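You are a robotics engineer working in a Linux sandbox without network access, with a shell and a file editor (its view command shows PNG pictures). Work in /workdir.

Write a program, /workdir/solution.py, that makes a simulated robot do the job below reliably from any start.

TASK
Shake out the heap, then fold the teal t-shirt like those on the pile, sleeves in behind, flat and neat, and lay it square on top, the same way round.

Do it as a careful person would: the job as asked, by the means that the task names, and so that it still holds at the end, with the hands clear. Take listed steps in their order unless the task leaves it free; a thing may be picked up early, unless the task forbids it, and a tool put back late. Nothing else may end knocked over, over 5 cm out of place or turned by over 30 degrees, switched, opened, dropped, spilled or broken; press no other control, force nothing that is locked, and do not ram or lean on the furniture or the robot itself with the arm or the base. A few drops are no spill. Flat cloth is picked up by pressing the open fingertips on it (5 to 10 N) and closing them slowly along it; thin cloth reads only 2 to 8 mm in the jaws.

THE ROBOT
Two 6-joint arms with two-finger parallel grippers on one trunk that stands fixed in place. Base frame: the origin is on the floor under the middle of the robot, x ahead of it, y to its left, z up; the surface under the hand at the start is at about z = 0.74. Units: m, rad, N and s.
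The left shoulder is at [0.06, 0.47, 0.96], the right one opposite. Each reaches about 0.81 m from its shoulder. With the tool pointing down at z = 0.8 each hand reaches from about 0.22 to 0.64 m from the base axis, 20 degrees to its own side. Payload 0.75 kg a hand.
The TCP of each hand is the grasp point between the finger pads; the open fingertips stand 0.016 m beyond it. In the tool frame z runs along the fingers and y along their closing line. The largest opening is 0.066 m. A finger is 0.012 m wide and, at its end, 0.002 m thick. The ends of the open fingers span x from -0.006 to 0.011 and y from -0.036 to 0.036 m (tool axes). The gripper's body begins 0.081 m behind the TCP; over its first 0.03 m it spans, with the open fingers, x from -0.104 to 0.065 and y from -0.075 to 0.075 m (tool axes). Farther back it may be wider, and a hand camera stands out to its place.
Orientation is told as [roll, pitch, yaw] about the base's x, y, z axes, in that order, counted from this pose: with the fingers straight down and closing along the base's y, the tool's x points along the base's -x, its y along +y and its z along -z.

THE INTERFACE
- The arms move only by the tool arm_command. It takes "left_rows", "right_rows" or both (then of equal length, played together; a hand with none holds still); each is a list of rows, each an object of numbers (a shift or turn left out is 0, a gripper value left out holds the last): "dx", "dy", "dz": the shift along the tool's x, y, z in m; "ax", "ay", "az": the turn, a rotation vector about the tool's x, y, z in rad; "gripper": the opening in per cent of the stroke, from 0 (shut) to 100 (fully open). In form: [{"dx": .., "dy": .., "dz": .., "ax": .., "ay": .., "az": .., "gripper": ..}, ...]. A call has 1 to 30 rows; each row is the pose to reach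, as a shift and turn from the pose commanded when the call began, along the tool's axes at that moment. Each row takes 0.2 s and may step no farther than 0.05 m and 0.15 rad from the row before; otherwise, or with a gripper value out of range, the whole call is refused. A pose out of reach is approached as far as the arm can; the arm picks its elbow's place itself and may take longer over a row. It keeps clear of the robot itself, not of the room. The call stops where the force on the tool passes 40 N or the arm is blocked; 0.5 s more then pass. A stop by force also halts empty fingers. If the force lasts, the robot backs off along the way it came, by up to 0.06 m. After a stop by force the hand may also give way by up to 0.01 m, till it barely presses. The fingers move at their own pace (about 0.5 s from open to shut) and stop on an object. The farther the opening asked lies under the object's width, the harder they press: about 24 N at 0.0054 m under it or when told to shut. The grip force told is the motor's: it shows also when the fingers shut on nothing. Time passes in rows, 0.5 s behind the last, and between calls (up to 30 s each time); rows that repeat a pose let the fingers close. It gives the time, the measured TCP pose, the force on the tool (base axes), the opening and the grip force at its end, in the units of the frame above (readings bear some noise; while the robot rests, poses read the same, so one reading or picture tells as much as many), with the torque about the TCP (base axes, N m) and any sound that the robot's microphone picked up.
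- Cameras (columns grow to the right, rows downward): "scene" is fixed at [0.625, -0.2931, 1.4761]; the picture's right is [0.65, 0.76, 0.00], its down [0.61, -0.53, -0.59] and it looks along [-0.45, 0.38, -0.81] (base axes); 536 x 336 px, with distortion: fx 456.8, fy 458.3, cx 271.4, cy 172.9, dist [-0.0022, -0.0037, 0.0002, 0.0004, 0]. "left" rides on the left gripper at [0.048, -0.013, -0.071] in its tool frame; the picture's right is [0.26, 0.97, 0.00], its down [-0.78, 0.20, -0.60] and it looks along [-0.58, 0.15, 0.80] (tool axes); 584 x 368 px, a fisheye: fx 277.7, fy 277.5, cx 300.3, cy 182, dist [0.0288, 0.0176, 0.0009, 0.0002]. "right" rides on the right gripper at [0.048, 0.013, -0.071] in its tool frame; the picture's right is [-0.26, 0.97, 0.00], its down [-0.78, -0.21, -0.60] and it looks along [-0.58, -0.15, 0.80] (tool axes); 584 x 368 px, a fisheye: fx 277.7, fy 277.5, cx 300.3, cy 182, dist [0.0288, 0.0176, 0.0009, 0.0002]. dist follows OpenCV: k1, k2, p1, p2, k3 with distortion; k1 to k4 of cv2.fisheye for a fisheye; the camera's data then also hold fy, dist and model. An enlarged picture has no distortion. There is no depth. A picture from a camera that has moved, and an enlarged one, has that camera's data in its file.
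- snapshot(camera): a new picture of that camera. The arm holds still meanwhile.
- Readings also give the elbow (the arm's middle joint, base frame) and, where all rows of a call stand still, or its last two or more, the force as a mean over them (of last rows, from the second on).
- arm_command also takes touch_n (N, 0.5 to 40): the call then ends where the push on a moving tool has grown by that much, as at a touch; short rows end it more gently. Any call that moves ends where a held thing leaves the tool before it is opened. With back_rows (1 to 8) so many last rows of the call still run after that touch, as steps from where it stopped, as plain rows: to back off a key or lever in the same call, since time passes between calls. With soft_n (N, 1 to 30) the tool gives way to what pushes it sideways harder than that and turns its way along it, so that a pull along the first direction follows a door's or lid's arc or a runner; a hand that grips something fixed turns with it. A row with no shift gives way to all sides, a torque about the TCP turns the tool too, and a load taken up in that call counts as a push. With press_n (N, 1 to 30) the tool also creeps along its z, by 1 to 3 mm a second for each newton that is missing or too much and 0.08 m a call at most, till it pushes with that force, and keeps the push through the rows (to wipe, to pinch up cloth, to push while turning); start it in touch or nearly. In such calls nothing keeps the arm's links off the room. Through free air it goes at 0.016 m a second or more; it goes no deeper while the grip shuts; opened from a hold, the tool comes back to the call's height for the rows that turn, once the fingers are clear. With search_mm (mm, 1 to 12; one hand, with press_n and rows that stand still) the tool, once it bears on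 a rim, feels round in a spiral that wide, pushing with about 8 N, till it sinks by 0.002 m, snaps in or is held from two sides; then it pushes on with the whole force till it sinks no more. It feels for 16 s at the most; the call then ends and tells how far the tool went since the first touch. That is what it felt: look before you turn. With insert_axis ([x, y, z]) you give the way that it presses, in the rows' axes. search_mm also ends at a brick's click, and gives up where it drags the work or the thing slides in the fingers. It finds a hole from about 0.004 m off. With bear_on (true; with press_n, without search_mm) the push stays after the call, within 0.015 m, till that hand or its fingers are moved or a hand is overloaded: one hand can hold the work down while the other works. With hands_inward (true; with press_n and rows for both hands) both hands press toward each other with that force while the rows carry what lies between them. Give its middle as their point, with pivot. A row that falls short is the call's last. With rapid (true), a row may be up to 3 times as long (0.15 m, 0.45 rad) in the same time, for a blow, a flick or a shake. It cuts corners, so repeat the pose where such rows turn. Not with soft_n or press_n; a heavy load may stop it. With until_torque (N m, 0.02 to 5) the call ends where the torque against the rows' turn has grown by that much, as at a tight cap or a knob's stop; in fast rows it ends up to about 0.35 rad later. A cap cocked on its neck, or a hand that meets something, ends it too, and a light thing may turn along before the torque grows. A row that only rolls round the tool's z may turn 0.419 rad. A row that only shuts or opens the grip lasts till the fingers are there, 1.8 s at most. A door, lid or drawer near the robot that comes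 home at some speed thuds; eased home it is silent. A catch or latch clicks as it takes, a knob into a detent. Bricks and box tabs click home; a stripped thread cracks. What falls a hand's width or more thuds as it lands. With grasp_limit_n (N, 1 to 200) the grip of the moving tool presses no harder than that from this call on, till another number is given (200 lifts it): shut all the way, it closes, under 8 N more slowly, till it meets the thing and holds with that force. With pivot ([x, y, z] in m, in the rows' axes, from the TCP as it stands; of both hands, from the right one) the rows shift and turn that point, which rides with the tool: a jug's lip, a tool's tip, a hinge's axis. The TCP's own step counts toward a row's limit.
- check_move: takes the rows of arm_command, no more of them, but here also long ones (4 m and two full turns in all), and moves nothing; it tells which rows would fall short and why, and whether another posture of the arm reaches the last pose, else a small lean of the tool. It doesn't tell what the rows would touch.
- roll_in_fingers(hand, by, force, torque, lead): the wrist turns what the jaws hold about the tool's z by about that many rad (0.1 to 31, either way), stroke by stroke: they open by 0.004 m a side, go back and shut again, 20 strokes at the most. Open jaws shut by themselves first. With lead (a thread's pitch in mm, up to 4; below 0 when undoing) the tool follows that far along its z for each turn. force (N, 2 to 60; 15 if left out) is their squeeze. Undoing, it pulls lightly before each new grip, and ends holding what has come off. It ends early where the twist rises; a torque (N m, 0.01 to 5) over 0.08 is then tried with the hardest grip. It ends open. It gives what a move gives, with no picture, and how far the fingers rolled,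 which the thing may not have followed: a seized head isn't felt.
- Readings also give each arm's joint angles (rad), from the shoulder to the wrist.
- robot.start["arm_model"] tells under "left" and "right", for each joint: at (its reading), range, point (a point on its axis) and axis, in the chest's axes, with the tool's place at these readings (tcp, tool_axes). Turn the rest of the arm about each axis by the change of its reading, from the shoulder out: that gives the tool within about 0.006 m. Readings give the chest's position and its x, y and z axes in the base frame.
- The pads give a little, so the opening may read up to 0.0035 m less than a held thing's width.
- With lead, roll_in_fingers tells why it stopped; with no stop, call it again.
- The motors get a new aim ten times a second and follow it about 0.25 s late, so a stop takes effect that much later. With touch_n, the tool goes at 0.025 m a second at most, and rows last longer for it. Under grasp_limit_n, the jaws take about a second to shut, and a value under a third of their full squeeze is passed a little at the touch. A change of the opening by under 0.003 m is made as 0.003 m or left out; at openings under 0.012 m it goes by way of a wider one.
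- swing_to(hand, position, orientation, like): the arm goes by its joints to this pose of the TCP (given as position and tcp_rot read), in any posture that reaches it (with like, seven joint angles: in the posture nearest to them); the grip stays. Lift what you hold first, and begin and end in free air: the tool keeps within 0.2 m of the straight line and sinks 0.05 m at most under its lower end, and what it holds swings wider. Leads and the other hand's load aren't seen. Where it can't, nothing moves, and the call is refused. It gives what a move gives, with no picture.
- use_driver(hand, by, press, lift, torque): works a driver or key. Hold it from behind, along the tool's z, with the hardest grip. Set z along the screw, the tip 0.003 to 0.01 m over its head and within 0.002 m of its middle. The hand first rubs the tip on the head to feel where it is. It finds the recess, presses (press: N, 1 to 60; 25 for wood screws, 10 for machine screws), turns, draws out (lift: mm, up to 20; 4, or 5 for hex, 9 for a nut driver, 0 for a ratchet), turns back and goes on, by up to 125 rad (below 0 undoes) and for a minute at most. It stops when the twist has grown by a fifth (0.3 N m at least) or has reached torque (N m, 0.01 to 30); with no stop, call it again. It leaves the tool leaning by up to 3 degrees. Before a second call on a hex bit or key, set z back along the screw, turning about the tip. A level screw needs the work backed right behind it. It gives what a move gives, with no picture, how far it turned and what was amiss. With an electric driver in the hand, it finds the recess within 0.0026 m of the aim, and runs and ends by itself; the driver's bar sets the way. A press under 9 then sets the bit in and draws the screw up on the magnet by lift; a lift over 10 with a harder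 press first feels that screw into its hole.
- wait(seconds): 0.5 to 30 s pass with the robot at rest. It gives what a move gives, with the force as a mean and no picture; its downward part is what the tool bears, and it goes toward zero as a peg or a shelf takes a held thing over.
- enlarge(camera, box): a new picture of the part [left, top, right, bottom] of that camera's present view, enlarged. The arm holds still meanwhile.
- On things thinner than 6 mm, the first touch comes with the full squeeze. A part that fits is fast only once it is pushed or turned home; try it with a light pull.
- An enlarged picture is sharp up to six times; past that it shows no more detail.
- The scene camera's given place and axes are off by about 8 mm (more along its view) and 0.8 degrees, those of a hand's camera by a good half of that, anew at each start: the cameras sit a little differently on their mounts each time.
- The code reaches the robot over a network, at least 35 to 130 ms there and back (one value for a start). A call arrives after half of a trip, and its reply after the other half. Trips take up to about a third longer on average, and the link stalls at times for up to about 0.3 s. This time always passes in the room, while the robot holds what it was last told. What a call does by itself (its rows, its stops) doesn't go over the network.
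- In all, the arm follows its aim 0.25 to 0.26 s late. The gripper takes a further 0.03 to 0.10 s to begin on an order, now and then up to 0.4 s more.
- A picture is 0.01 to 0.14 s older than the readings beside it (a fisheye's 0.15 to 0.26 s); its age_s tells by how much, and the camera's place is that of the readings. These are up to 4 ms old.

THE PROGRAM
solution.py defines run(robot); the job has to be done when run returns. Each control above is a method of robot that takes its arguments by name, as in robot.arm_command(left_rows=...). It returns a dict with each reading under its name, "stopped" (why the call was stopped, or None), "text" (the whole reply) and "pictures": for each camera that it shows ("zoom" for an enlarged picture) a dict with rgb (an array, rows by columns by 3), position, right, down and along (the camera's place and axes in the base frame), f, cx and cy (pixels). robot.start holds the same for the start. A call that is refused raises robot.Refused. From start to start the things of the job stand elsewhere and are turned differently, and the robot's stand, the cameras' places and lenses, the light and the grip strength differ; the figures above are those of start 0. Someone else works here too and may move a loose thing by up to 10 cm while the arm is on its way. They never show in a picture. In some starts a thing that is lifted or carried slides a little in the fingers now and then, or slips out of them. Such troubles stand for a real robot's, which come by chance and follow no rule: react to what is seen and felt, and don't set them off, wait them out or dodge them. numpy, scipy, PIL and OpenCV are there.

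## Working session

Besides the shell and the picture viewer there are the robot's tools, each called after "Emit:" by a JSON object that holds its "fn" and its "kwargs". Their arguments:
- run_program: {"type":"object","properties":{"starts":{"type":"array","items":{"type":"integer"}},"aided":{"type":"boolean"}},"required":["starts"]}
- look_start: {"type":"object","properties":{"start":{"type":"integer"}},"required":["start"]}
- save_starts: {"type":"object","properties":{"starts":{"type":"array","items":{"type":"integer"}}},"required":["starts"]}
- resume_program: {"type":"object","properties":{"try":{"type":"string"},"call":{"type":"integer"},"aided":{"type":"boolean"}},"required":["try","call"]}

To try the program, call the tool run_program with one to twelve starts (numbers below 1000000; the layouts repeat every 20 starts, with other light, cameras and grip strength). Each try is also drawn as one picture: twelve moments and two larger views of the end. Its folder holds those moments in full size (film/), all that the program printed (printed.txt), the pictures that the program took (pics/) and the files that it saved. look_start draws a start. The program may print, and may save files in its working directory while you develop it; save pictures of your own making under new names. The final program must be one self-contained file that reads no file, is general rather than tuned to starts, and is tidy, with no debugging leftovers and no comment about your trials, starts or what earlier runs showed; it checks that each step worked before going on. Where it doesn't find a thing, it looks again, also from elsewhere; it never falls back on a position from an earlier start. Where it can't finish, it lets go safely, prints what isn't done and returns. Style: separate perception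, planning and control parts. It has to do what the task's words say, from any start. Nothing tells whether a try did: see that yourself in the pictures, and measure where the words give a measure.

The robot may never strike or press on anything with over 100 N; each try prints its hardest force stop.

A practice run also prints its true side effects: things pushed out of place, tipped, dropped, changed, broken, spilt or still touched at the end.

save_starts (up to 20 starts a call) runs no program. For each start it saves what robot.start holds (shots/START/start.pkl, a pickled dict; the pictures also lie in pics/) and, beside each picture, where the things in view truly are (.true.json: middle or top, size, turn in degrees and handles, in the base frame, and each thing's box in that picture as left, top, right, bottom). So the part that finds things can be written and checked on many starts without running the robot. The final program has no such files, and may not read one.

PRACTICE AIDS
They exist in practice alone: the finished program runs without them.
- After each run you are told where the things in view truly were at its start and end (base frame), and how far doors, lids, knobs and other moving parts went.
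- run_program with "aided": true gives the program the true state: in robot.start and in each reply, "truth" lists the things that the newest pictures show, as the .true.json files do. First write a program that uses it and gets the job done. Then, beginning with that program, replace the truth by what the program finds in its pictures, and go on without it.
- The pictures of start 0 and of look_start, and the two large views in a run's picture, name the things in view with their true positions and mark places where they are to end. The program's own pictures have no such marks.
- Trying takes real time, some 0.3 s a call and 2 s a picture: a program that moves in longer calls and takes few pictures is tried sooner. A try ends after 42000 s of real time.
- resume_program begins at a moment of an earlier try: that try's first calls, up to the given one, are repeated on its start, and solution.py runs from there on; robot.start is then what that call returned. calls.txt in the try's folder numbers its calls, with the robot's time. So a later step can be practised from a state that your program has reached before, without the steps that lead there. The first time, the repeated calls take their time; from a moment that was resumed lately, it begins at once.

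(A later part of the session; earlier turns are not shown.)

```bash
cd /workdir && wc -l src/*.py && cat src/50_job.py
```

```text
  153 src/10_kin.py
  224 src/15_vision.py
  370 src/20_shirt.py
  463 src/30_plan.py
  196 src/40_control.py
  252 src/45_hands.py
  113 src/50_job.py
 1771 total


# ======================================================================================
# The job
# ======================================================================================

class Job:
    def __init__(self, robot):
        self.body = Body(robot)
        self.eyes, self.hands = Eyes(self.body), Hands(self.body)
        self.forget()

    def forget(self):
        self.held = []  # where the hands last let the shirt go
        self.hangs = 0  # how often in a row it hung from one hand
        self.lays = []  # the holds of the two-handed lays tried since then
        self.last = None  # the lay that left the shirt as it lies
        self.pulls = 0  # how often its sleeves were drawn out since that lay

    def hang(self, cloth):
        points, hangs = plan_hang(cloth, self.held, self.eyes.pile), self.hangs
        self.forget()
        if not points:
            raise Trouble("the shirt is out of reach")
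        self.hands.take_tip(points, cloth.centre)
        self.held, self.hangs = [self.hands.hang_out()], hangs + 1

    def lay(self, lay, cloth):
        self.lays.append(lay.hold)
        self.hands.take(lay, cloth.centre)
        self.held, self.hangs, self.last, self.pulls = [], 0, None, 0
        self.hands.lay_out(lay)
        self.held, self.last = lay.left_at(), lay

    def open_further(self, shirt):
        """One more lay or shake, as the way the shirt lies allows."""
        lay = None
        if (self.hangs or self.lays) and len(self.lays) < 12:
            lay = plan_lay(shirt, self.eyes.pile, self.last)
            if lay is None and self.hangs >= 2 and len(self.held) == 1:
                lay = plan_diagonal(shirt.cloth, self.held[0], self.eyes.pile)
        if lay and all(lay.grips.values()):
            self.lay(lay, shirt.cloth)
        else:
            self.hang(shirt.cloth)

    def draw_out_sleeves(self, shirt, sides):
        """Frees the sleeves that lie tucked under, then draws both cuffs apart."""
        self.pulls += 1
        cloth = shirt.cloth
        for side in sides:
            self.hands.roll(plan_trail(cloth, follow_side(cloth, shirt.flat, side), side, self.eyes.pile), cloth.centre)
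            cloth = self.eyes.look(0.006)[1]
        self.hands.pull([plan_pull(cloth, shirt.flat, side, self.eyes.pile) for side in SIDES], cloth.centre)

    def lies_smooth(self, shirt):
        if not (self.last and self.last.hold == "hem"):
            return False
        return shirt.is_smooth(0.85 if self.lays.count("hem") < 3 and not self.pulls else 0.7, 0.5 if self.pulls else 0.7)

    def spread(self):
        """Shakes the shirt out and lays it face down, collar to the robot, sleeves out; gives the look at it."""
        for _ in range(40):
            try:
                shirt = Shirt(*self.eyes.look(), self.last and self.last.collar)
                tucked = [side for side in SIDES if shirt.sleeve_out(side) < (0.8 if self.pulls < 2 else 0.6)]
                if not self.lies_smooth(shirt) or (tucked and self.pulls >= 3):
                    self.open_further(shirt)
                elif tucked:
                    self.draw_out_sleeves(shirt, tucked)
                else:
                    return shirt
            except Trouble:
                self.hands.let_go()
        raise Trouble("the shirt does not lie flat")

    def fold_sides(self, shirt):
        """Folds the flanks and then the sleeves onto the back; gives the strip that this leaves."""
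        cloth, frame = shirt.cloth, shirt.flat
        for side in SIDES:
            self.hands.roll(plan_flank(cloth, frame, side, self.eyes.pile), cloth.centre)
        for side in SIDES:
            cloth = self.eyes.look(0.008)[1]
            if side == SIDES[0]:
                frame = follow_collar(cloth, frame)
            self.hands.roll(plan_sleeve(cloth, frame, side, self.eyes.pile), cloth.centre)
        cloth = self.eyes.look(0.008)[1]
        return cloth, Strip(cloth, frame)

    def fold_in_half(self, cloth, strip):
        self.hands.halve(Halving(cloth, strip), cloth.centre)
        return Packet(self.eyes.look(0.02)[1], -strip.axes[0])

    def stack(self, packet):
        pile = self.eyes.pile
        carry = Carry(packet, pile)
        self.hands.clamp(carry)
        self.hands.carry(carry)
        views = self.eyes.overlook()
        return Packet(self.eyes.close_up(views, pile.corners(0.04), pile.height + 0.022)[1], pile.axes[0])

    def do(self):
        self.eyes.calibrate()
        self.stack(self.fold_in_half(*self.fold_sides(self.spread())))


def run(robot):
    job = Job(robot)
    try:
        job.do()
    except Trouble as trouble:
        job.hands.let_go()
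        print(f"Not done: {trouble}.")
```

```bash
cd /workdir && cat src/45_hands.py
```

```text
class Eyes:
    """Takes the pictures and keeps track of the pile."""

    POSTURES = np.array([
        [0.70, 0.32, 0.86, 0.10, 1.87, 0.66], [0.23, -0.34, 1.33, 0.37, 1.85, 1.88],
        [0.72, 0.50, 1.16, -0.44, 1.21, 2.50], [0.48, 0.62, 1.00, 0.69, 1.43, -0.11],
        [0.95, 0.30, 1.50, -0.46, 0.90, -0.78], [0.57, 0.27, 1.32, 0.00, 1.30, -2.31],
        [0.34, -0.09, 1.80, -0.38, 0.92, -2.00], [0.10, 0.00, 1.40, 0.00, 1.60, -0.60]])
    OVERLOOK = {"left": np.array([0.475, -0.158, 0.866, 0.736, 1.536, 2.192]),
                "right": np.array([0.672, -0.209, 0.859, 0.451, 1.609, 2.305])}

    def __init__(self, body):
        self.body, self.clear, self.pile = body, {}, None

    def calibrate(self):
        """Finds how the arms and their cameras truly stand, from views of the table."""
        body, views = self.body, []
        body.travel({hand: parked(hand) for hand in HANDS})
        for hand in HANDS:
            own = []
            for joints in [self.OVERLOOK[hand], *self.POSTURES]:
                body.travel({hand: LINKAGE[hand].forward(joints)}, rest=3)
                own.append(body.picture(hand))
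            body.travel({hand: parked(hand)})
            self.clear[hand] = clear_of_fingers(own)
            for view in own:
                view.clear = self.clear[hand]
            views += own
        errors, agreeing = calibrate(views)
        for hand, arm in body.arms.items():
            arm.offsets, arm.mount = errors[hand]
            arm.goal = arm.pose()
        return agreeing

    def overlook(self, swing=0.0):
        """Both hands rise for a view of the whole table; the pile is found anew if it lies free."""
        self.body.travel({hand: LINKAGE[hand].forward(self.OVERLOOK[hand] + [swing, 0, 0, 0, 0, 0]) for hand in HANDS},
                         {hand: STROKE for hand in HANDS}, rest=2)
        views = [self.body.picture(hand) for hand in HANDS]
        for view in views:
            view.clear = self.clear[view.hand]
        self.pile = find_pile(views, self.pile) or self.pile
        return views

    def close_up(self, views, outline, height, pile=None):
        """Enlarged views of what lies within the outline, and the cloth that they show."""
        low, high = outline.min(0) - 0.025, outline.max(0) + 0.025
        corners = np.array([above((x, y), height) for x in (low[0], high[0]) for y in (low[1], high[1])])
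        enlarged = [self.body.picture(view.hand, view.box_around(corners)) for view in views]
        for close, wide in zip(enlarged, views):
            close.share_clear(wide)
        return enlarged, find_cloth(enlarged, Grid((low[0], high[0]), (low[1], high[1]), 0.001), height, pile)

    def look(self, height=0.004):
        """Close views of the shirt and the cloth in them; looks from elsewhere if it doesn't show."""
        for swing in (0.0, 0.25, -0.25):
            views = self.overlook(swing)
            rough = self.pile and find_cloth(views, TABLE, height, self.pile)
            if rough:
                views, cloth = self.close_up(views, rough.outline, height, self.pile)
                if cloth:
                    return views, cloth
        raise Trouble("the shirt or the pile is not to be seen")


class Hands:
    """Handles cloth."""

    SQUEEZE, PRESS = 25, 8.0  # N
    OPENING = 0.033  # before a pinch
    EMPTY, THIN, LAYERS = 0.0007, 0.0052, 0.0043  # jaw widths: on nothing, at most on one tip, at least on a folded side

    def __init__(self, body):
        self.body = body

    def empty(self, hands):
        return [hand for hand in hands if self.body.arms[hand].width < self.EMPTY]

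    def check_held(self, hands):
        if self.empty(hands):
            raise Trouble("the cloth is not in the fingers")

    def touch_down(self, grips, thickness):
        """Lowers the fingertips at their (point, axes) till each bears on the cloth with some newtons."""
        gives = {hand: LINKAGE[hand].give(point) for hand, (point, _) in grips.items()}
        heights = {hand: thickness - 5 * give for hand, give in gives.items()}
        for _ in range(4):
            self.body.move({hand: [(above(grips[hand][0], height), grips[hand][1])] for hand, height in heights.items()}, 0.15)
            missing = {hand: self.PRESS - self.body.arms[hand].force[2] for hand in heights}
            heights = {hand: height - min(0.001 + missing[hand] * gives[hand], 0.009)
                       for hand, height in heights.items() if missing[hand] > 3.5}
            if not heights:
                return

    def pinch(self, grips, middle, thickness=0.003):
        """Presses the open fingertips on the cloth and shuts them slowly; a hand that misses tries again, wider."""
        for wider in (0.0, 0.01, 0.017):
            self.body.travel({hand: (above(point, 0.06), axes) for hand, (point, axes) in grips.items()},
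                             {hand: self.OPENING + wider for hand in grips})
            self.touch_down(grips, thickness)
            self.body.grip(grips, 0.0, grasp_limit_n=self.SQUEEZE)
            grips = {hand: (grips[hand][0] + 0.005 * unit(middle - grips[hand][0]), grips[hand][1])
                     for hand in self.empty(grips)}
            if not grips:
                return
        raise Trouble("the cloth could not be pinched")

    def open_on_table(self, hands):
        """Undoes a pinch: the fingertips open along the table and smooth out the pleat."""
        poses = {hand: self.body.arms[hand].goal for hand in hands}
        self.body.play_gripping({hand: [(tip - 0.0011 * UP * (row % 2), axes) for row in range(1, 5)]
                                 for hand, (tip, axes) in poses.items()}, np.linspace(0.01, self.OPENING + 0.003, 4))
        self.body.move({hand: [(above(tip, 0.08), axes)] for hand, (tip, axes) in poses.items()})

    def set_down(self, grips):
        self.touch_down(grips, 0.002)
        self.open_on_table(grips)

    def shake(self, hands, stroke, times):
        poses = {}
        for hand in hands:
            tip, axes = self.body.arms[hand].goal
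            poses[hand] = [(tip - UP * drop, LINKAGE[hand].lean_to_reach(tip - UP * drop, axes))
                           for drop in [stroke, stroke, 0, 0] * times]
        self.body.play(poses, rapid=True)

    def stretch(self, most):
        """Draws the hands apart till the cloth between them is taut; gives their distance."""
        arms = self.body.arms
        apart = unit((arms["left"].goal[0] - arms["right"].goal[0]) * [1, 1, 0])
        self.body.play({hand: [(arm.goal[0] + 0.008 * OUTER[hand] * apart, arm.goal[1])] * 2
                        for hand, arm in arms.items()})
        self.body.send({hand: [row_between(arm.command, (arm.command[0] + OUTER[hand] * apart * way, arm.command[1]))
                               for way in np.linspace(0, most / 2, 5)[1:]] for hand, arm in arms.items()}, touch_n=4)
        for arm in arms.values():
            arm.guess_command()
        self.check_held(HANDS)
        return float(np.linalg.norm(arms["left"].tip() - arms["right"].tip()))

    def take_tip(self, points, middle):
        """The right hand pinches the first of the points where the cloth is thin, else the last."""
        for point in points:
            self.pinch({"right": (point, pinch_pose("right", point, outward("right", point))[1])}, middle, 0.005)
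            if self.body.arms["right"].width < self.THIN or point is points[-1]:
                return
            self.open_on_table(["right"])

    def hang_out(self):
        """The right hand lifts what it holds, shakes it and draws it out long; gives where it lets go."""
        def pose(x, y, height):
            return above((x, y), height), tool_axes(outward("right", (x, y)))

        start, end = self.body.arms["right"].goal[0][:2], np.array([0.42, -0.505])
        self.body.move({"right": [pose(*(start + [0.42, -0.1]) / 2, 0.3), pose(0.42, -0.1, 0.66)]}, 0.4)
        self.shake(["right"], 0.1, 2)
        self.check_held(["right"])
        self.body.move({"right": [pose(0.42, 0.0, 0.56), pose(0.42, -0.28, 0.23), pose(0.42, -0.5, 0.025)]}, 0.3)
        self.set_down({"right": (end, pose(*end, 0)[1])})
        return end

    def take(self, lay, middle):
        self.pinch({hand: (point, lay.grips[hand][1]) for hand, point in lay.points.items()}, middle)

    def lay_out(self, lay):
        """Both hands lift what they hold, stretch and shake it and lay it out."""
        def follow(waypoints, speed, rest=0):
            self.body.move({hand: [poses[hand] for poses in waypoints] for hand in HANDS}, speed, rest=rest)

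        lay.span = min(lay.span, 0.42 if lay.hold == "ends" else 0.23)
        follow(lay.lift(), 0.35, rest=1)
        lay.span = self.stretch(0.14 if lay.hold == "ends" else 0.08) - 0.005
        self.shake(HANDS, 0.07, 1 if lay.hold == "hem" else 2)
        follow(lay.descent(), 0.3)
        self.check_held(HANDS)
        self.set_down(lay.landing())

    def lead(self, strokes, middle):
        self.pinch({stroke.hand: (stroke.start, stroke.axes[0]) for stroke in strokes}, middle)
        self.body.move({stroke.hand: stroke.over() for stroke in strokes}, 0.15, rest=1)
        self.check_held([stroke.hand for stroke in strokes])

    def pull(self, strokes, middle):
        self.lead(strokes, middle)
        self.set_down({stroke.hand: (stroke.end, stroke.axes[1]) for stroke in strokes})

    def roll(self, stroke, middle):
        hand = stroke.hand
        self.lead([stroke], middle)
        self.body.move({hand: stroke.off()}, 0.08, {hand: 0.025})
        self.body.travel({hand: (above((0.4, 0.3 * OUTER[hand]), 0.21), tool_axes(0.0))})

    def halve(self, halving, middle):
        self.body.travel({hand: path[0] for hand, path in halving.approach().items()})
        self.pinch(halving.grips(), middle, 0.008)
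        self.body.move(halving.over(), 0.15, rest=1)
        self.check_held(HANDS)
        self.body.move(halving.off(), 0.08, {hand: 0.025 for hand in HANDS})
        self.body.travel({hand: path[0] for hand, path in halving.away().items()})

    def clamp(self, carry):
        """Slides the lower fingers under the folded shirt's sides and shuts the jaws; tells if all layers are in."""
        wide, arms = carry.OPENING, self.body.arms
        self.body.travel({hand: carry.jaws(hand, 0.052, 0.07, wide) for hand in HANDS}, {hand: wide for hand in HANDS})
        beside = {hand: carry.jaws(hand, 0.052, 0.0, wide) for hand in HANDS}
        self.touch_down({hand: (tip[:2], axes) for hand, (tip, axes) in beside.items()}, 0.018)
        levels = {hand: arms[hand].goal[0][2] - tip[2] + LINKAGE[hand].give(tip[:2]) * max(0, arms[hand].force[2] - 3.5)
                  for hand, (tip, _) in beside.items()}
        self.body.move({hand: [carry.jaws(hand, short, levels[hand], wide) for short in (0.05, 0.018)] for hand in HANDS}, 0.1)
        widths = [0.045, 0.036, 0.028, 0.02, 0.012, 0.0]
        self.body.play_gripping({hand: carry.closing(hand, levels[hand], widths) for hand in HANDS}, widths)
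        return min(arm.width for arm in arms.values()) > self.LAYERS

    def unclamp(self):
        self.body.move({hand: withdrawal(*arm.goal) for hand, arm in self.body.arms.items()}, 0.08,
                       {hand: 0.035 for hand in HANDS})

    def carry(self, carry):
        self.body.move(carry.lift(), 0.15)
        self.body.move(carry.across(), 0.15, rest=3)
        self.check_held(HANDS)
        self.body.move(carry.descent(), 0.1, rest=1)
        self.unclamp()

    def push(self, push):
        """Pushes in short steps, with the fingertips kept just over the table."""
        hand, arm, level = push.hand, self.body.arms[push.hand], push.HEIGHT + 0.004
        self.body.travel({hand: push.pose(0.0, 0.14)}, {hand: STROKE})
        for share in [0.0, *np.linspace(0, 1, 2 + int(np.linalg.norm(push.end - push.start) / 0.03))]:
            self.body.move({hand: [push.pose(share, level)]}, 0.07 if share else 0.15)
            level -= np.clip(arm.tip()[2] - TABLE_Z - push.HEIGHT, -0.008, 0.012)
        back = -0.02 / np.linalg.norm(push.end - push.start)
        self.body.move({hand: [push.pose(1 + back, 0.02), push.pose(1 + 2 * back, 0.14)]})

    def let_go(self):
        """Lowers whatever is held to the table, opens the fingers and lifts them clear."""
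        arms = self.body.arms
        for arm in arms.values():
            arm.guess_command()
        holding = [hand for hand, arm in arms.items() if self.EMPTY < arm.width < 0.02 and arm.tip()[2] > TABLE_Z + 0.12]
        if holding:
            middle = np.mean([arms[hand].tip() for hand in holding], 0)
            shift = above((0.45, -0.12), 0.1) - middle
            with contextlib.suppress(Trouble):
                if len(holding) == 1:
                    self.body.travel({hand: parked(hand) for hand in HANDS if hand not in holding})
                self.body.move({hand: [(arms[hand].tip() + shift, None)] for hand in holding})
        with contextlib.suppress(Trouble):
            self.body.grip(HANDS, 0.04)
            self.body.bend_elbows()
            self.body.move({hand: [(arm.tip() + 0.08 * UP, None)] for hand, arm in arms.items()})
```

```bash
cd /workdir && cat src/30_plan.py
```

```text
# ======================================================================================
# Planning
# ======================================================================================

TABLE_EDGE = 0.235  # no hand works nearer to the robot than this
HANGS = {"ends": 0.29, "shoulders": 0.375, "hem": 0.415}  # how far the shirt hangs from each hold
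OUTER = {"left": 1, "right": -1}  # each hand's own side, as the robot faces


def parked(hand):
    return np.array([0.3, 0.45 * OUTER[hand], 1.12]), tool_axes(0.0)


def distance_from_shoulder(hand, point):
    return float(np.linalg.norm(np.asarray(point)[:2] - LINKAGE[hand].shoulder[:2]))


def outward(hand, point):
    return heading(np.asarray(point)[:2] - LINKAGE[hand].shoulder[:2])


def pinch_pose(hand, point, yaw, height=0.0):
    """(yaw, axes) that reach the point with both fingertips level, as near to yaw as can be, or None."""
    tip, leans = above(point, height), np.arange(0.0, 0.76, 0.05)
    choices = [(abs(turn) + 0.6 * abs(lean), yaw + turn, lean)
               for turn in np.arange(-1.5, 1.51, 0.15) for lean in np.append(leans, -leans[1:14])]
    for _, turned, lean in sorted(choices):
        axes = tool_axes(turned, lean)
        wrist = tip - axes[:, 2] * Linkage.HAND
        if wrist[0] > TABLE_EDGE and LINKAGE[hand].reaches(tip - 0.008 * UP, axes):
            return turned, axes
    return None


def grip_for_turn(hand, start, end, turn):
    """The pinch at start that can be turned and set down at end with the least twist and strain."""
    def cost(grip):
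        last = pinch_pose(hand, end, grip[0] + turn) or (outward(hand, end), TOOL_DOWN)
        wrists = np.array([grip[0] - outward(hand, start), last[0] - outward(hand, end)])
        leans = np.arccos(np.clip([-grip[1][2, 2], -last[1][2, 2]], -1, 1))
        return abs(last[0] - grip[0] - turn) + 0.3 * leans.sum() + 0.12 * wrists @ wrists

    grips = (pinch_pose(hand, start, outward(hand, start) + yaw) for yaw in np.arange(-1.8, 1.9, 0.3))
    return min(filter(None, grips), key=cost, default=None)


def can_pinch(hand, point, pile):
    return (point[0] > TABLE_EDGE + 0.008 and distance_from_shoulder(hand, point) < 0.716
            and pile.clearance(point) > 0.024)


def pinchable_near(hand, point, cloth, pile, within):
    """The spot of cloth nearest to the point that the hand can pinch, or None."""
    spots = cloth.grid.xy[cloth.depth > 0.008][::3]
    spots = np.vstack([point, spots[np.linalg.norm(spots - point, axis=1) < within]])
    return next((spot for spot in spots[np.argsort(np.linalg.norm(spots - point, axis=1))]
                 if can_pinch(hand, spot, pile)), None)


def free_lane(pile):
    """How far to the left the table is free of the pile."""
    return float(np.clip(pile.corners()[:, 1].min() - 0.035, 0.05, 0.15))


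def choose_site(pile):
    """Where to spread the shirt, collar to the robot: in reach, clear of the pile, turned like it."""
    left_edge = resample(np.array([[-0.06, -0.18], [-0.113, -0.234], [-0.19, -0.19], [-0.2, -0.16], [-0.43, -0.15]]), 0.01)

    def cost(site):
        reach = max(distance_from_shoulder(hand, site.world([-0.385, -0.05 * OUTER[hand]])) for hand in HANDS)
        room = pile.clearance(site.world(left_edge)).min()
        turn = wrap(site.angle - np.pi)
        return (30 * max(0, reach - 0.715) + 10 * max(0, 0.028 - room) + reach
                + 0.2 * abs(turn - 0.4 * pile.angle) + 0.5 * turn ** 2)

    return min((Frame((TABLE_EDGE + 0.05 * abs(turn), y), np.pi + turn) for y in np.arange(-0.2, 0.05, 0.005)
                for turn in np.arange(-0.3, 0.31, 0.02)), key=cost)


def facing(points):
    """The heading of one who holds the two points, the left one in the left hand."""
    return wrap(heading(points["left"] - points["right"]) - np.pi / 2)


def line_points(centre, angle, span):
    return {hand: np.asarray(centre) + OUTER[hand] * span / 2 * normal(direction(angle)) for hand in HANDS}


class Lay:
    """A two-handed lay: where to take the shirt, and where the line between the hands comes down.

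    The hands end facing angle; they come down forward (lead 1) or backward (lead -1), the shirt trailing.
    """

    def __init__(self, hold, points, centre, angle, lead):
        self.hold, self.points, self.centre, self.angle, self.lead = hold, points, np.array(centre), angle, lead
        self.first_angle = facing(points)
        self.collar = None if hold == "ends" else angle + (0 if (hold, lead) == ("shoulders", 1) else np.pi)
        self.span = float(np.linalg.norm(points["left"] - points["right"]))
        ends = line_points(centre, angle, self.span)
        self.grips = {hand: grip_for_turn(hand, points[hand], ends[hand], angle - self.first_angle) for hand in HANDS}

    def poses(self, centre, angle, height):
        return {hand: (above(point, height), tool_axes(self.grips[hand][0] + angle - self.first_angle))
                for hand, point in line_points(centre, angle, self.span).items()}

    def lift(self):
        """Waypoints from the table to where the shirt hangs free."""
        start = np.mean(list(self.points.values()), 0)
        hang = np.array([0.43, np.clip(self.centre[1], -0.2, -0.06)])
        angle = float(np.clip(self.angle, -0.6, 0.6))
        top = max(HANGS[self.hold], 0.36) + 0.09
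        return [self.poses(start + share * (hang - start), self.first_angle + share * (angle - self.first_angle), height)
                for share, height in ((0.05, 0.06), (0.55, 0.62 * top), (1.0, top))]

    def descent(self):
        """Waypoints that set the free end on the table and roll the shirt out from there."""
        way, hang = self.lead * direction(self.angle), HANGS[self.hold]
        run = hang - 0.035
        return [self.poses(self.centre - way * back, self.angle, height) for back, height in (
            (run, hang + 0.035), (run, hang - 0.012), (run - 0.06, hang - 0.085), (0.015, 0.03))]

    def landing(self):
        """Where and how each hand sets its grip down."""
        ends = {}
        for hand, point in line_points(self.centre, self.angle, self.span).items():
            yaw = self.grips[hand][0] + self.angle - self.first_angle
            ends[hand] = point, (pinch_pose(hand, point, yaw) or (yaw, tool_axes(yaw)))[1]
        return ends

    def left_at(self):
        """Where the grips come to lie, left and right of the way that the hands came down."""
        return [line_points(self.centre, self.angle, self.span)[hand] for hand in HANDS[::self.lead]]


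def share_out(places, left_side, cloth, pile):
    """Gives each hand one of two places (left and right of the shirt's heading), or None if it can't be."""
    points = {hand: pinchable_near(hand, places[SIDES.index(left_side * OUTER[hand])], cloth, pile, 0.025)
              for hand in HANDS}
    if any(point is None for point in points.values()) or abs(facing(points)) > 1.9:
        return None
    return points


def plan_lay(shirt, pile, last):
    """The lay after the last one that brings the shirt nearer to lying face down at the site, or None."""
    site, cloth, held = choose_site(pile), shirt.cloth, last and last.hold
    angle = wrap(site.angle - np.pi)
    proper = 1 if shirt.face_up else -1  # the side that the left hand holds to lay it out as wanted
    if shirt.hem_is_straight() if held == "hem" else shirt.shows_hem:
        points = share_out(shirt.flat.hem, proper, cloth, pile)
        if points and abs(facing(points)) < 1.2:
            return Lay("hem", points, site.world([-0.415, 0]), angle, 1)
    if not (shirt.lies_flat or (shirt.shows_yoke and held != "shoulders")):
        return None
    if shirt.shows_yoke:
        shoulders = shirt.yoke.shoulders
    else:
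        shoulders = [cloth.edge_grip(point) for point in last.left_at()] if held == "shoulders" else shirt.flat.shoulders
    forward, backward = (site.world([-0.4, 0]), angle, 1), (site.world([-0.05, 0]), angle, -1)
    if points := share_out(shoulders, proper, cloth, pile):
        return Lay("shoulders", points, *(forward if shirt.face_up else backward))
    if points := share_out(shoulders, -proper, cloth, pile):
        if facing(points) < -1.1:
            return Lay("shoulders", points, *(backward if shirt.face_up else forward))
        return Lay("shoulders", points, (0.4, min(free_lane(pile) - 0.05, 0.04)), 1.5, 1)  # to change hands there
    return None


def plan_diagonal(cloth, head, pile):
    """The lay by both ends of a shirt that was drawn out long from its head, or None if it is too short."""
    tail = cloth.farthest_from(head)
    head = cloth.farthest_from(tail)
    points = {hand: pinchable_near(hand, cloth.edge_grip(end), cloth, pile, 0.025)
              for hand, end in zip(HANDS, (tail, head))}
    if np.linalg.norm(tail - head) < 0.38 or any(point is None for point in points.values()):
        return None
    return Lay("ends", points, (0.55, free_lane(pile) - 0.24), 0.0, 1)


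def plan_hang(cloth, held, pile):
    """Up to three tips to hang the shirt from, the best first: sharp ones, away from where it was held."""
    tips = list(cloth.tips())
    if len(held) == 1:
        far = np.linalg.norm(cloth.farthest_from(held[0]) - held[0])
        tips.sort(key=lambda tip: np.linalg.norm(tip - held[0]) < far - 0.03)
    tips.sort(key=lambda tip: any(np.linalg.norm(tip - point) < 0.08 for point in held))
    return [point for point in map(cloth.edge_grip, tips) if can_pinch("right", point, pile)][:3]


class Stroke:
    """One hand pinches the cloth, leads it through (point, height) waypoints and combs it as it lets go."""

    def __init__(self, hand, start, frame, waypoints, comb=0.0):
        self.hand, self.start, self.waypoints, self.comb = hand, start, waypoints, comb
        self.end, self.last = waypoints[-1]
        first = pinch_pose(hand, start, wrap(frame.angle, np.pi))
        final = first and pinch_pose(hand, self.end, first[0], self.last + 0.01)
        if final is None:
            raise Trouble("a side of the shirt is out of reach")
        self.axes = first[1], final[1]

    def over(self):
        turn, length = rot_vector(self.axes[0].T @ self.axes[1]), np.linalg.norm(self.end - self.start) + 1e-6
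        return [(above(point, height), self.axes[0] @ rot_about(turn * min(1, np.linalg.norm(point - self.start) / length)))
                for point, height in self.waypoints]

    def off(self):
        way = unit(self.end - self.start)
        return [(above(self.end + way * run, height), self.axes[1]) for run, height in (
            (0.003, self.last - 0.002), (self.comb + 0.005, self.last - 0.003), (self.comb + 0.01, 0.08))]


def low_arc(start, end, top, last):
    """Waypoints that roll an edge over, low above the cloth."""
    length = np.linalg.norm(end - start)
    return [(start + unit(end - start) * run, height) for run, height in (
        (0.007, 0.02), (min(0.03, 0.25 * length), 0.8 * top), (min(0.065, 0.5 * length), top),
        (length - min(0.035, 0.25 * length), 0.85 * top), (length - 0.005, last))]


def hand_for(side):
    """The hand for a side of the shirt whose collar points to the robot."""
    return "right" if side == 1 else "left"


VARIANT = {"trail_at": 0.145, "trail_top": 0.1, "trail_to": 0.055, "flank_at": -0.385, "cuff": 0.0, "depth": 0.02}


def side_grip(cloth, side, point, pile):
    spot = pinchable_near(hand_for(side), point, cloth, pile, 0.03)
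    if spot is None:
        raise Trouble("a side of the shirt is out of reach")
    return spot


def cuff_corner(cloth, frame, side):
    """The outermost corner of a sleeve."""
    local = frame.local(cloth.outline)
    return cloth.outline[np.argmax(np.where(np.abs(local[:, 0] + 0.11) < 0.065, local @ [0.36, side], -1))]


def plan_trail(cloth, frame, side, pile):
    """Lifts a shoulder till its sleeve hangs free and brings it down inward: the sleeve trails out straight."""
    at, top, to = VARIANT["trail_at"], VARIANT["trail_top"], VARIANT["trail_to"]
    start = side_grip(cloth, side, cloth.edge_grip(frame.world([-0.05, at * side]), 0.01), pile)
    path = [(-0.065, at - 0.012, 0.03), (-0.09, at - 0.012, top), (-0.078, 0.35 * at + 0.65 * to, 0.55 * top), (-0.065, to, 0.025)]
    return Stroke(hand_for(side), start, frame,
                  [(frame.world([ahead, left * side]), height) for ahead, left, height in path])


def plan_pull(cloth, frame, side, pile):
    """Draws a trailed sleeve out to its place by the cuff."""
    start = side_grip(cloth, side, cloth.edge_grip(cuff_corner(cloth, frame, side), 0.008), pile)
    end = frame.world([-0.11, 0.223 * side])
    return Stroke(hand_for(side), start, frame, [(start + share * (end - start), height) for share, height in (
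        (0.1, 0.02), (0.4, 0.035), (0.8, 0.03), (1.0, 0.015))])


def plan_flank(cloth, frame, side, pile):
    """Rolls the lower flank of one side onto the back, as near to the hem as the hand reaches."""
    for ahead in np.arange(VARIANT["flank_at"], -0.3, 0.005):
        edges = cloth.edges(frame, ahead - 0.005, ahead + 0.005)
        middle, left = (edges[1] + edges[-1]) / 2, edges[side] - 0.008 * side
        start, end = frame.world([ahead, left]), frame.world([ahead, 2 * middle + side * (pile.width + 0.01) - left])
        if distance_from_shoulder(hand_for(side), end) < 0.716:
            with contextlib.suppress(Trouble):
                return Stroke(hand_for(side), start, frame, low_arc(start, end, 0.04, 0.015), 0.006)
    raise Trouble("a side of the shirt is out of reach")


def plan_sleeve(cloth, frame, side, pile):
    """Rolls the shoulder and sleeve of one side onto the back."""
    start = side_grip(cloth, side, cloth.edge_grip(cuff_corner(cloth, frame, side), 0.011, VARIANT["cuff"] * side), pile)
    ahead, left = frame.local(start)
    end = frame.world([ahead + 0.015, side * (pile.width + 0.032) - left])
    return Stroke(hand_for(side), start, frame, low_arc(start, end, 0.06, 0.025), 0.022)


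class Strip(Frame):
    """The shirt with both sides folded in: its middle line, from the collar, and its widths."""

    PLACES = {"shoulders": (-0.06, -0.11), "middle": (-0.19, -0.25), "hem": (-0.35, -0.4)}

    def __init__(self, cloth, flat):
        self.edges = {name: cloth.edges(flat, *place) for name, place in self.PLACES.items()}
        self.widths = {name: edges[1] - edges[-1] for name, edges in self.edges.items()}
        slope, offset = np.polyfit([np.mean(place) for place in self.PLACES.values()],
                                   [(edges[1] + edges[-1]) / 2 for edges in self.edges.values()], 1)
        ahead = flat.local(cloth.outline)[:, 0]
        super().__init__(flat.world([ahead.max(), offset]), flat.angle + np.arctan(slope))
        self.length = float(np.ptp(ahead))


class Halving:
    """Both hands lift the hem and lay it over on the shoulders, a little short of the collar."""

    SHORT, INSIDE = 0.05, 0.028

    def __init__(self, cloth, strip):
        self.strip, self.start, self.end, self.slants = strip, {}, {}, {}
        ahead, left = strip.local(cloth.outline).T
        edges = cloth.edges(strip, 0.02 - strip.length, 0.05 - strip.length)
        for hand in HANDS:
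            line = edges[-OUTER[hand]] + OUTER[hand] * self.INSIDE
            hem = ahead[np.abs(left - line) < 0.015].min()
            inset, self.slants[hand] = self.grip(hand, hem, line)
            self.start[hand], self.end[hand] = np.array([hem + inset, line]), np.array([-self.SHORT - inset, line])

    def grip(self, hand, hem, line):
        """How far in from the hem the hand reaches, and at what yaw and lean, leaning away from the other one."""
        for inset in np.arange(0.022, 0.07, 0.004):
            for yaw in np.arange(1.3, 0.55, -0.1):
                for lean in (0.55, 0.65, 0.75):
                    axes = tool_axes(-OUTER[hand] * yaw, lean)
                    if LINKAGE[hand].reaches(above(self.strip.world([hem + inset, line]), -0.004), axes):
                        return inset, np.array([-OUTER[hand] * yaw, lean])
        raise Trouble("the hem is out of reach")

    def pose(self, hand, share, height, spread):
        place = self.start[hand] + share * (self.end[hand] - self.start[hand]) - [0, OUTER[hand] * spread]
        slant = self.slants[hand] + min(share, 1) * ([-1.7 * OUTER[hand], 0.55] - self.slants[hand])
        return above(self.strip.world(place), height), tool_axes(*slant)

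    def poses(self, keys, spread=0.008):
        """For each (share of the way, height) the poses of both hands, spread a little to keep the hem taut."""
        return {hand: [self.pose(hand, *key, spread) for key in keys] for hand in HANDS}

    def approach(self):
        return self.poses([(0.1, 0.12)], 0.03)

    def grips(self):
        return {hand: (path[0][0][:2], path[0][1]) for hand, path in self.poses([(0.0, 0.0)], 0.0).items()}

    def over(self):
        return self.poses([(0.03, 0.03), (0.2, 0.1), (0.46, 0.165), (0.72, 0.125), (0.92, 0.065), (1.0, 0.035)])

    def off(self):
        return self.poses([(1.01, 0.032), (1.06, 0.03), (1.07, 0.09)])

    def away(self):
        return self.poses([(0.8, 0.2)], 0.1)


def clamp_axes(hand, toward, tilt, roll=0.0):
    """Fingers toward a heading, tilted from the vertical, one jaw over the other, and then rolled about themselves."""
    return rot_z(toward) @ rot_y(-tilt) @ rot_z(OUTER[hand] * (np.pi / 2 + roll)) @ TOOL_DOWN


class Carry:
    """Both hands clamp the shoulders with the hem on them, let the fold hang and lay the shirt face up on the pile.

    Places on the shirt are told as it is to lie in the end: ahead of its middle and to the left.
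    """

    OPENING, DEPTH = 0.055, 0.035
    TILT = {"left": 0.58, "right": 0.7}
    TOWARD = {"left": -1.6, "right": 1.5}  # the headings of the fingers at the pile

    def __init__(self, packet, pile, back=0.072):
        self.packet, self.pile, self.top = packet, pile, pile.height + 0.01
        ahead, self.hang = packet.length / 2 - back, packet.length - back
        edges = packet.cloth.edges(packet, ahead - 0.02, ahead + 0.01)
        self.held = {hand: np.array([ahead, -edges[-OUTER[hand]] - OUTER[hand] * self.DEPTH]) for hand in HANDS}
        self.entry = {hand: packet.angle + OUTER[hand] * np.clip(OUTER[hand] * (pile.angle - toward), 1.25, 1.75)
                      for hand, toward in self.TOWARD.items()}

    def jaws(self, hand, short, height, opening):
        """The pose with the lower fingertip so far short of where it is to hold, and so high."""
        entry, tilt = self.entry[hand], self.TILT[hand]
        middle = self.packet.world(self.held[hand] * [1, -1]) + direction(entry) * (opening / 2 * np.cos(tilt) - short)
        return above(middle, height + opening / 2 * np.sin(tilt)), clamp_axes(hand, entry, tilt)

    def closing(self, hand, height, widths):
        """Poses in which the lower finger goes on under the cloth while the upper one comes straight down."""
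        return [self.jaws(hand, min(0.018, max(width - 0.006, 0) * np.cos(self.TILT[hand])), height, max(width, 0.008))
                for width in widths]

    def place(self, hand, back):
        return self.held[hand] + [-back, 0.003 * OUTER[hand]]

    def lift(self):
        keys = (0.004, 0.03, 0.1), (0.04, 0.1, 0.5), (0.1, self.top + self.hang + 0.02, 1.3)
        return {hand: [(above(self.packet.world(self.place(hand, back) * [1, -1]), height),
                        clamp_axes(hand, self.entry[hand], self.TILT[hand] + 0.5 * height, roll))
                       for back, height, roll in keys] for hand in HANDS}

    def above_pile(self, hand, back, rise, roll):
        """The pose so far short of its place on the pile and over it, rolled as far as the wrist allows."""
        linkage = LINKAGE[hand]
        tip = above(self.pile.world(self.place(hand, back - 0.004)), self.top + rise)
        axes = linkage.lean_to_reach(tip, clamp_axes(hand, self.TOWARD[hand], 0.8, 1.0))
        return tip, axes @ rot_z(-OUTER[hand] * min(roll - 1.0, 2.8 - linkage.inverse(tip, axes)[5]))

    def across(self):
        return {hand: [self.above_pile(hand, self.hang - 0.025, self.hang + 0.02, 1.5)] for hand in HANDS}

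    def descent(self):
        keys = (self.hang - 0.025, self.hang - 0.02, 1.5), (0.075, 0.1, 1.7), (0.03, 0.058, 2.0), (0.004, 0.034, 2.4)
        return {hand: [self.above_pile(hand, *key) for key in (*keys, (0.0, 0.02, 2.9))] for hand in HANDS}

    def in_reach(self):
        """Whether the right hand can go all the way with its wrist still bent."""
        linkage, last = LINKAGE["right"], self.above_pile("right", 0.0, 0.02, 1.0)
        return linkage.reaches(*last) and linkage.inverse(*last)[4] > 0.3


def withdrawal(tip, axes):
    """Waypoints that draw the opening jaws out from the side of a folded shirt."""
    back = -unit(axes[:, 2] * [1, 1, 0])
    return [(tip + back * run + UP * rise, axes) for run, rise in ((0, 0.002), (0.002, 0.003), (0.04, 0.012), (0.08, 0.07))]


class Push:
    """The open fingertips of one hand slide the pile square to one of its sides, by its lowest shirt."""

    HEIGHT = 0.007

    def __init__(self, pile, shift, leans):
        self.shift, way = shift @ pile.axes, unit(shift @ pile.axes)
        contact = pile.origin - way * (np.abs(unit(shift)) @ [pile.length, pile.width] / 2 + 0.016)
        self.start, self.end = contact - 0.02 * way, contact + self.shift
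        self.moved = Block(pile.origin + self.shift, pile.angle, pile.length, pile.width, pile.height)
        choices = [(hand, tool_axes(heading(way) + turn, lean * np.cos(turn)))
                   for lean in leans for hand in HANDS for turn in (0, np.pi)]
        self.hand, self.axes = next((choice for choice in choices if self.can_stand(*choice)), (None, None))

    def can_stand(self, hand, axes):
        linkage, tips = LINKAGE[hand], [above(point, 0.0) for point in (self.start, self.end)]
        return all(linkage.reaches(tip, axes) and abs(linkage.inverse(tip, axes)[5]) < 2.3
                   and (tip - axes[:, 2] * Linkage.HAND)[0] > TABLE_EDGE for tip in tips)

    def pose(self, share, height):
        return above(self.start + share * (self.end - self.start), height), self.axes


def pushes_for(pile, shift, loaded):
    """The pushes across and along that shift the pile, or None if no hand can make one of them.

    With the shirt on the pile, the fingers lean away from it as far as they can.
    """
    pushes = []
    for part in np.diag(shift) if loaded else np.diag(shift)[::-1]:
        if np.linalg.norm(part) > 0.009:
            pushes.append(Push(pile, part, (0.45, 0.3, 0.15, 0.0) if loaded else (0.1, 0.0)))
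            pile = pushes[-1].moved
    return pushes if all(push.hand for push in pushes) else None


def plan_pushes(packet, pile):
    """The least pushes that bring the pile to where both hands can lay the shirt on it and that can be undone."""
    runs = np.append(0, np.arange(0.015, 0.13, 0.005))
    shifts = [-np.array([back, right]) for back in runs for right in runs]
    for shift in sorted(shifts, key=lambda shift: 0.03 * np.count_nonzero(shift) - shift.sum()):
        moved = Block(pile.world(shift), pile.angle, pile.length, pile.width, pile.height)
        if not shift.any() or moved.clearance(packet.cloth.outline).min() > 0.045:
            if Carry(packet, moved).in_reach():
                pushes = pushes_for(pile, shift, False)
                if pushes is not None and pushes_for(moved, -shift, True) is not None:
                    return pushes
    raise Trouble("the pile is out of reach")
```

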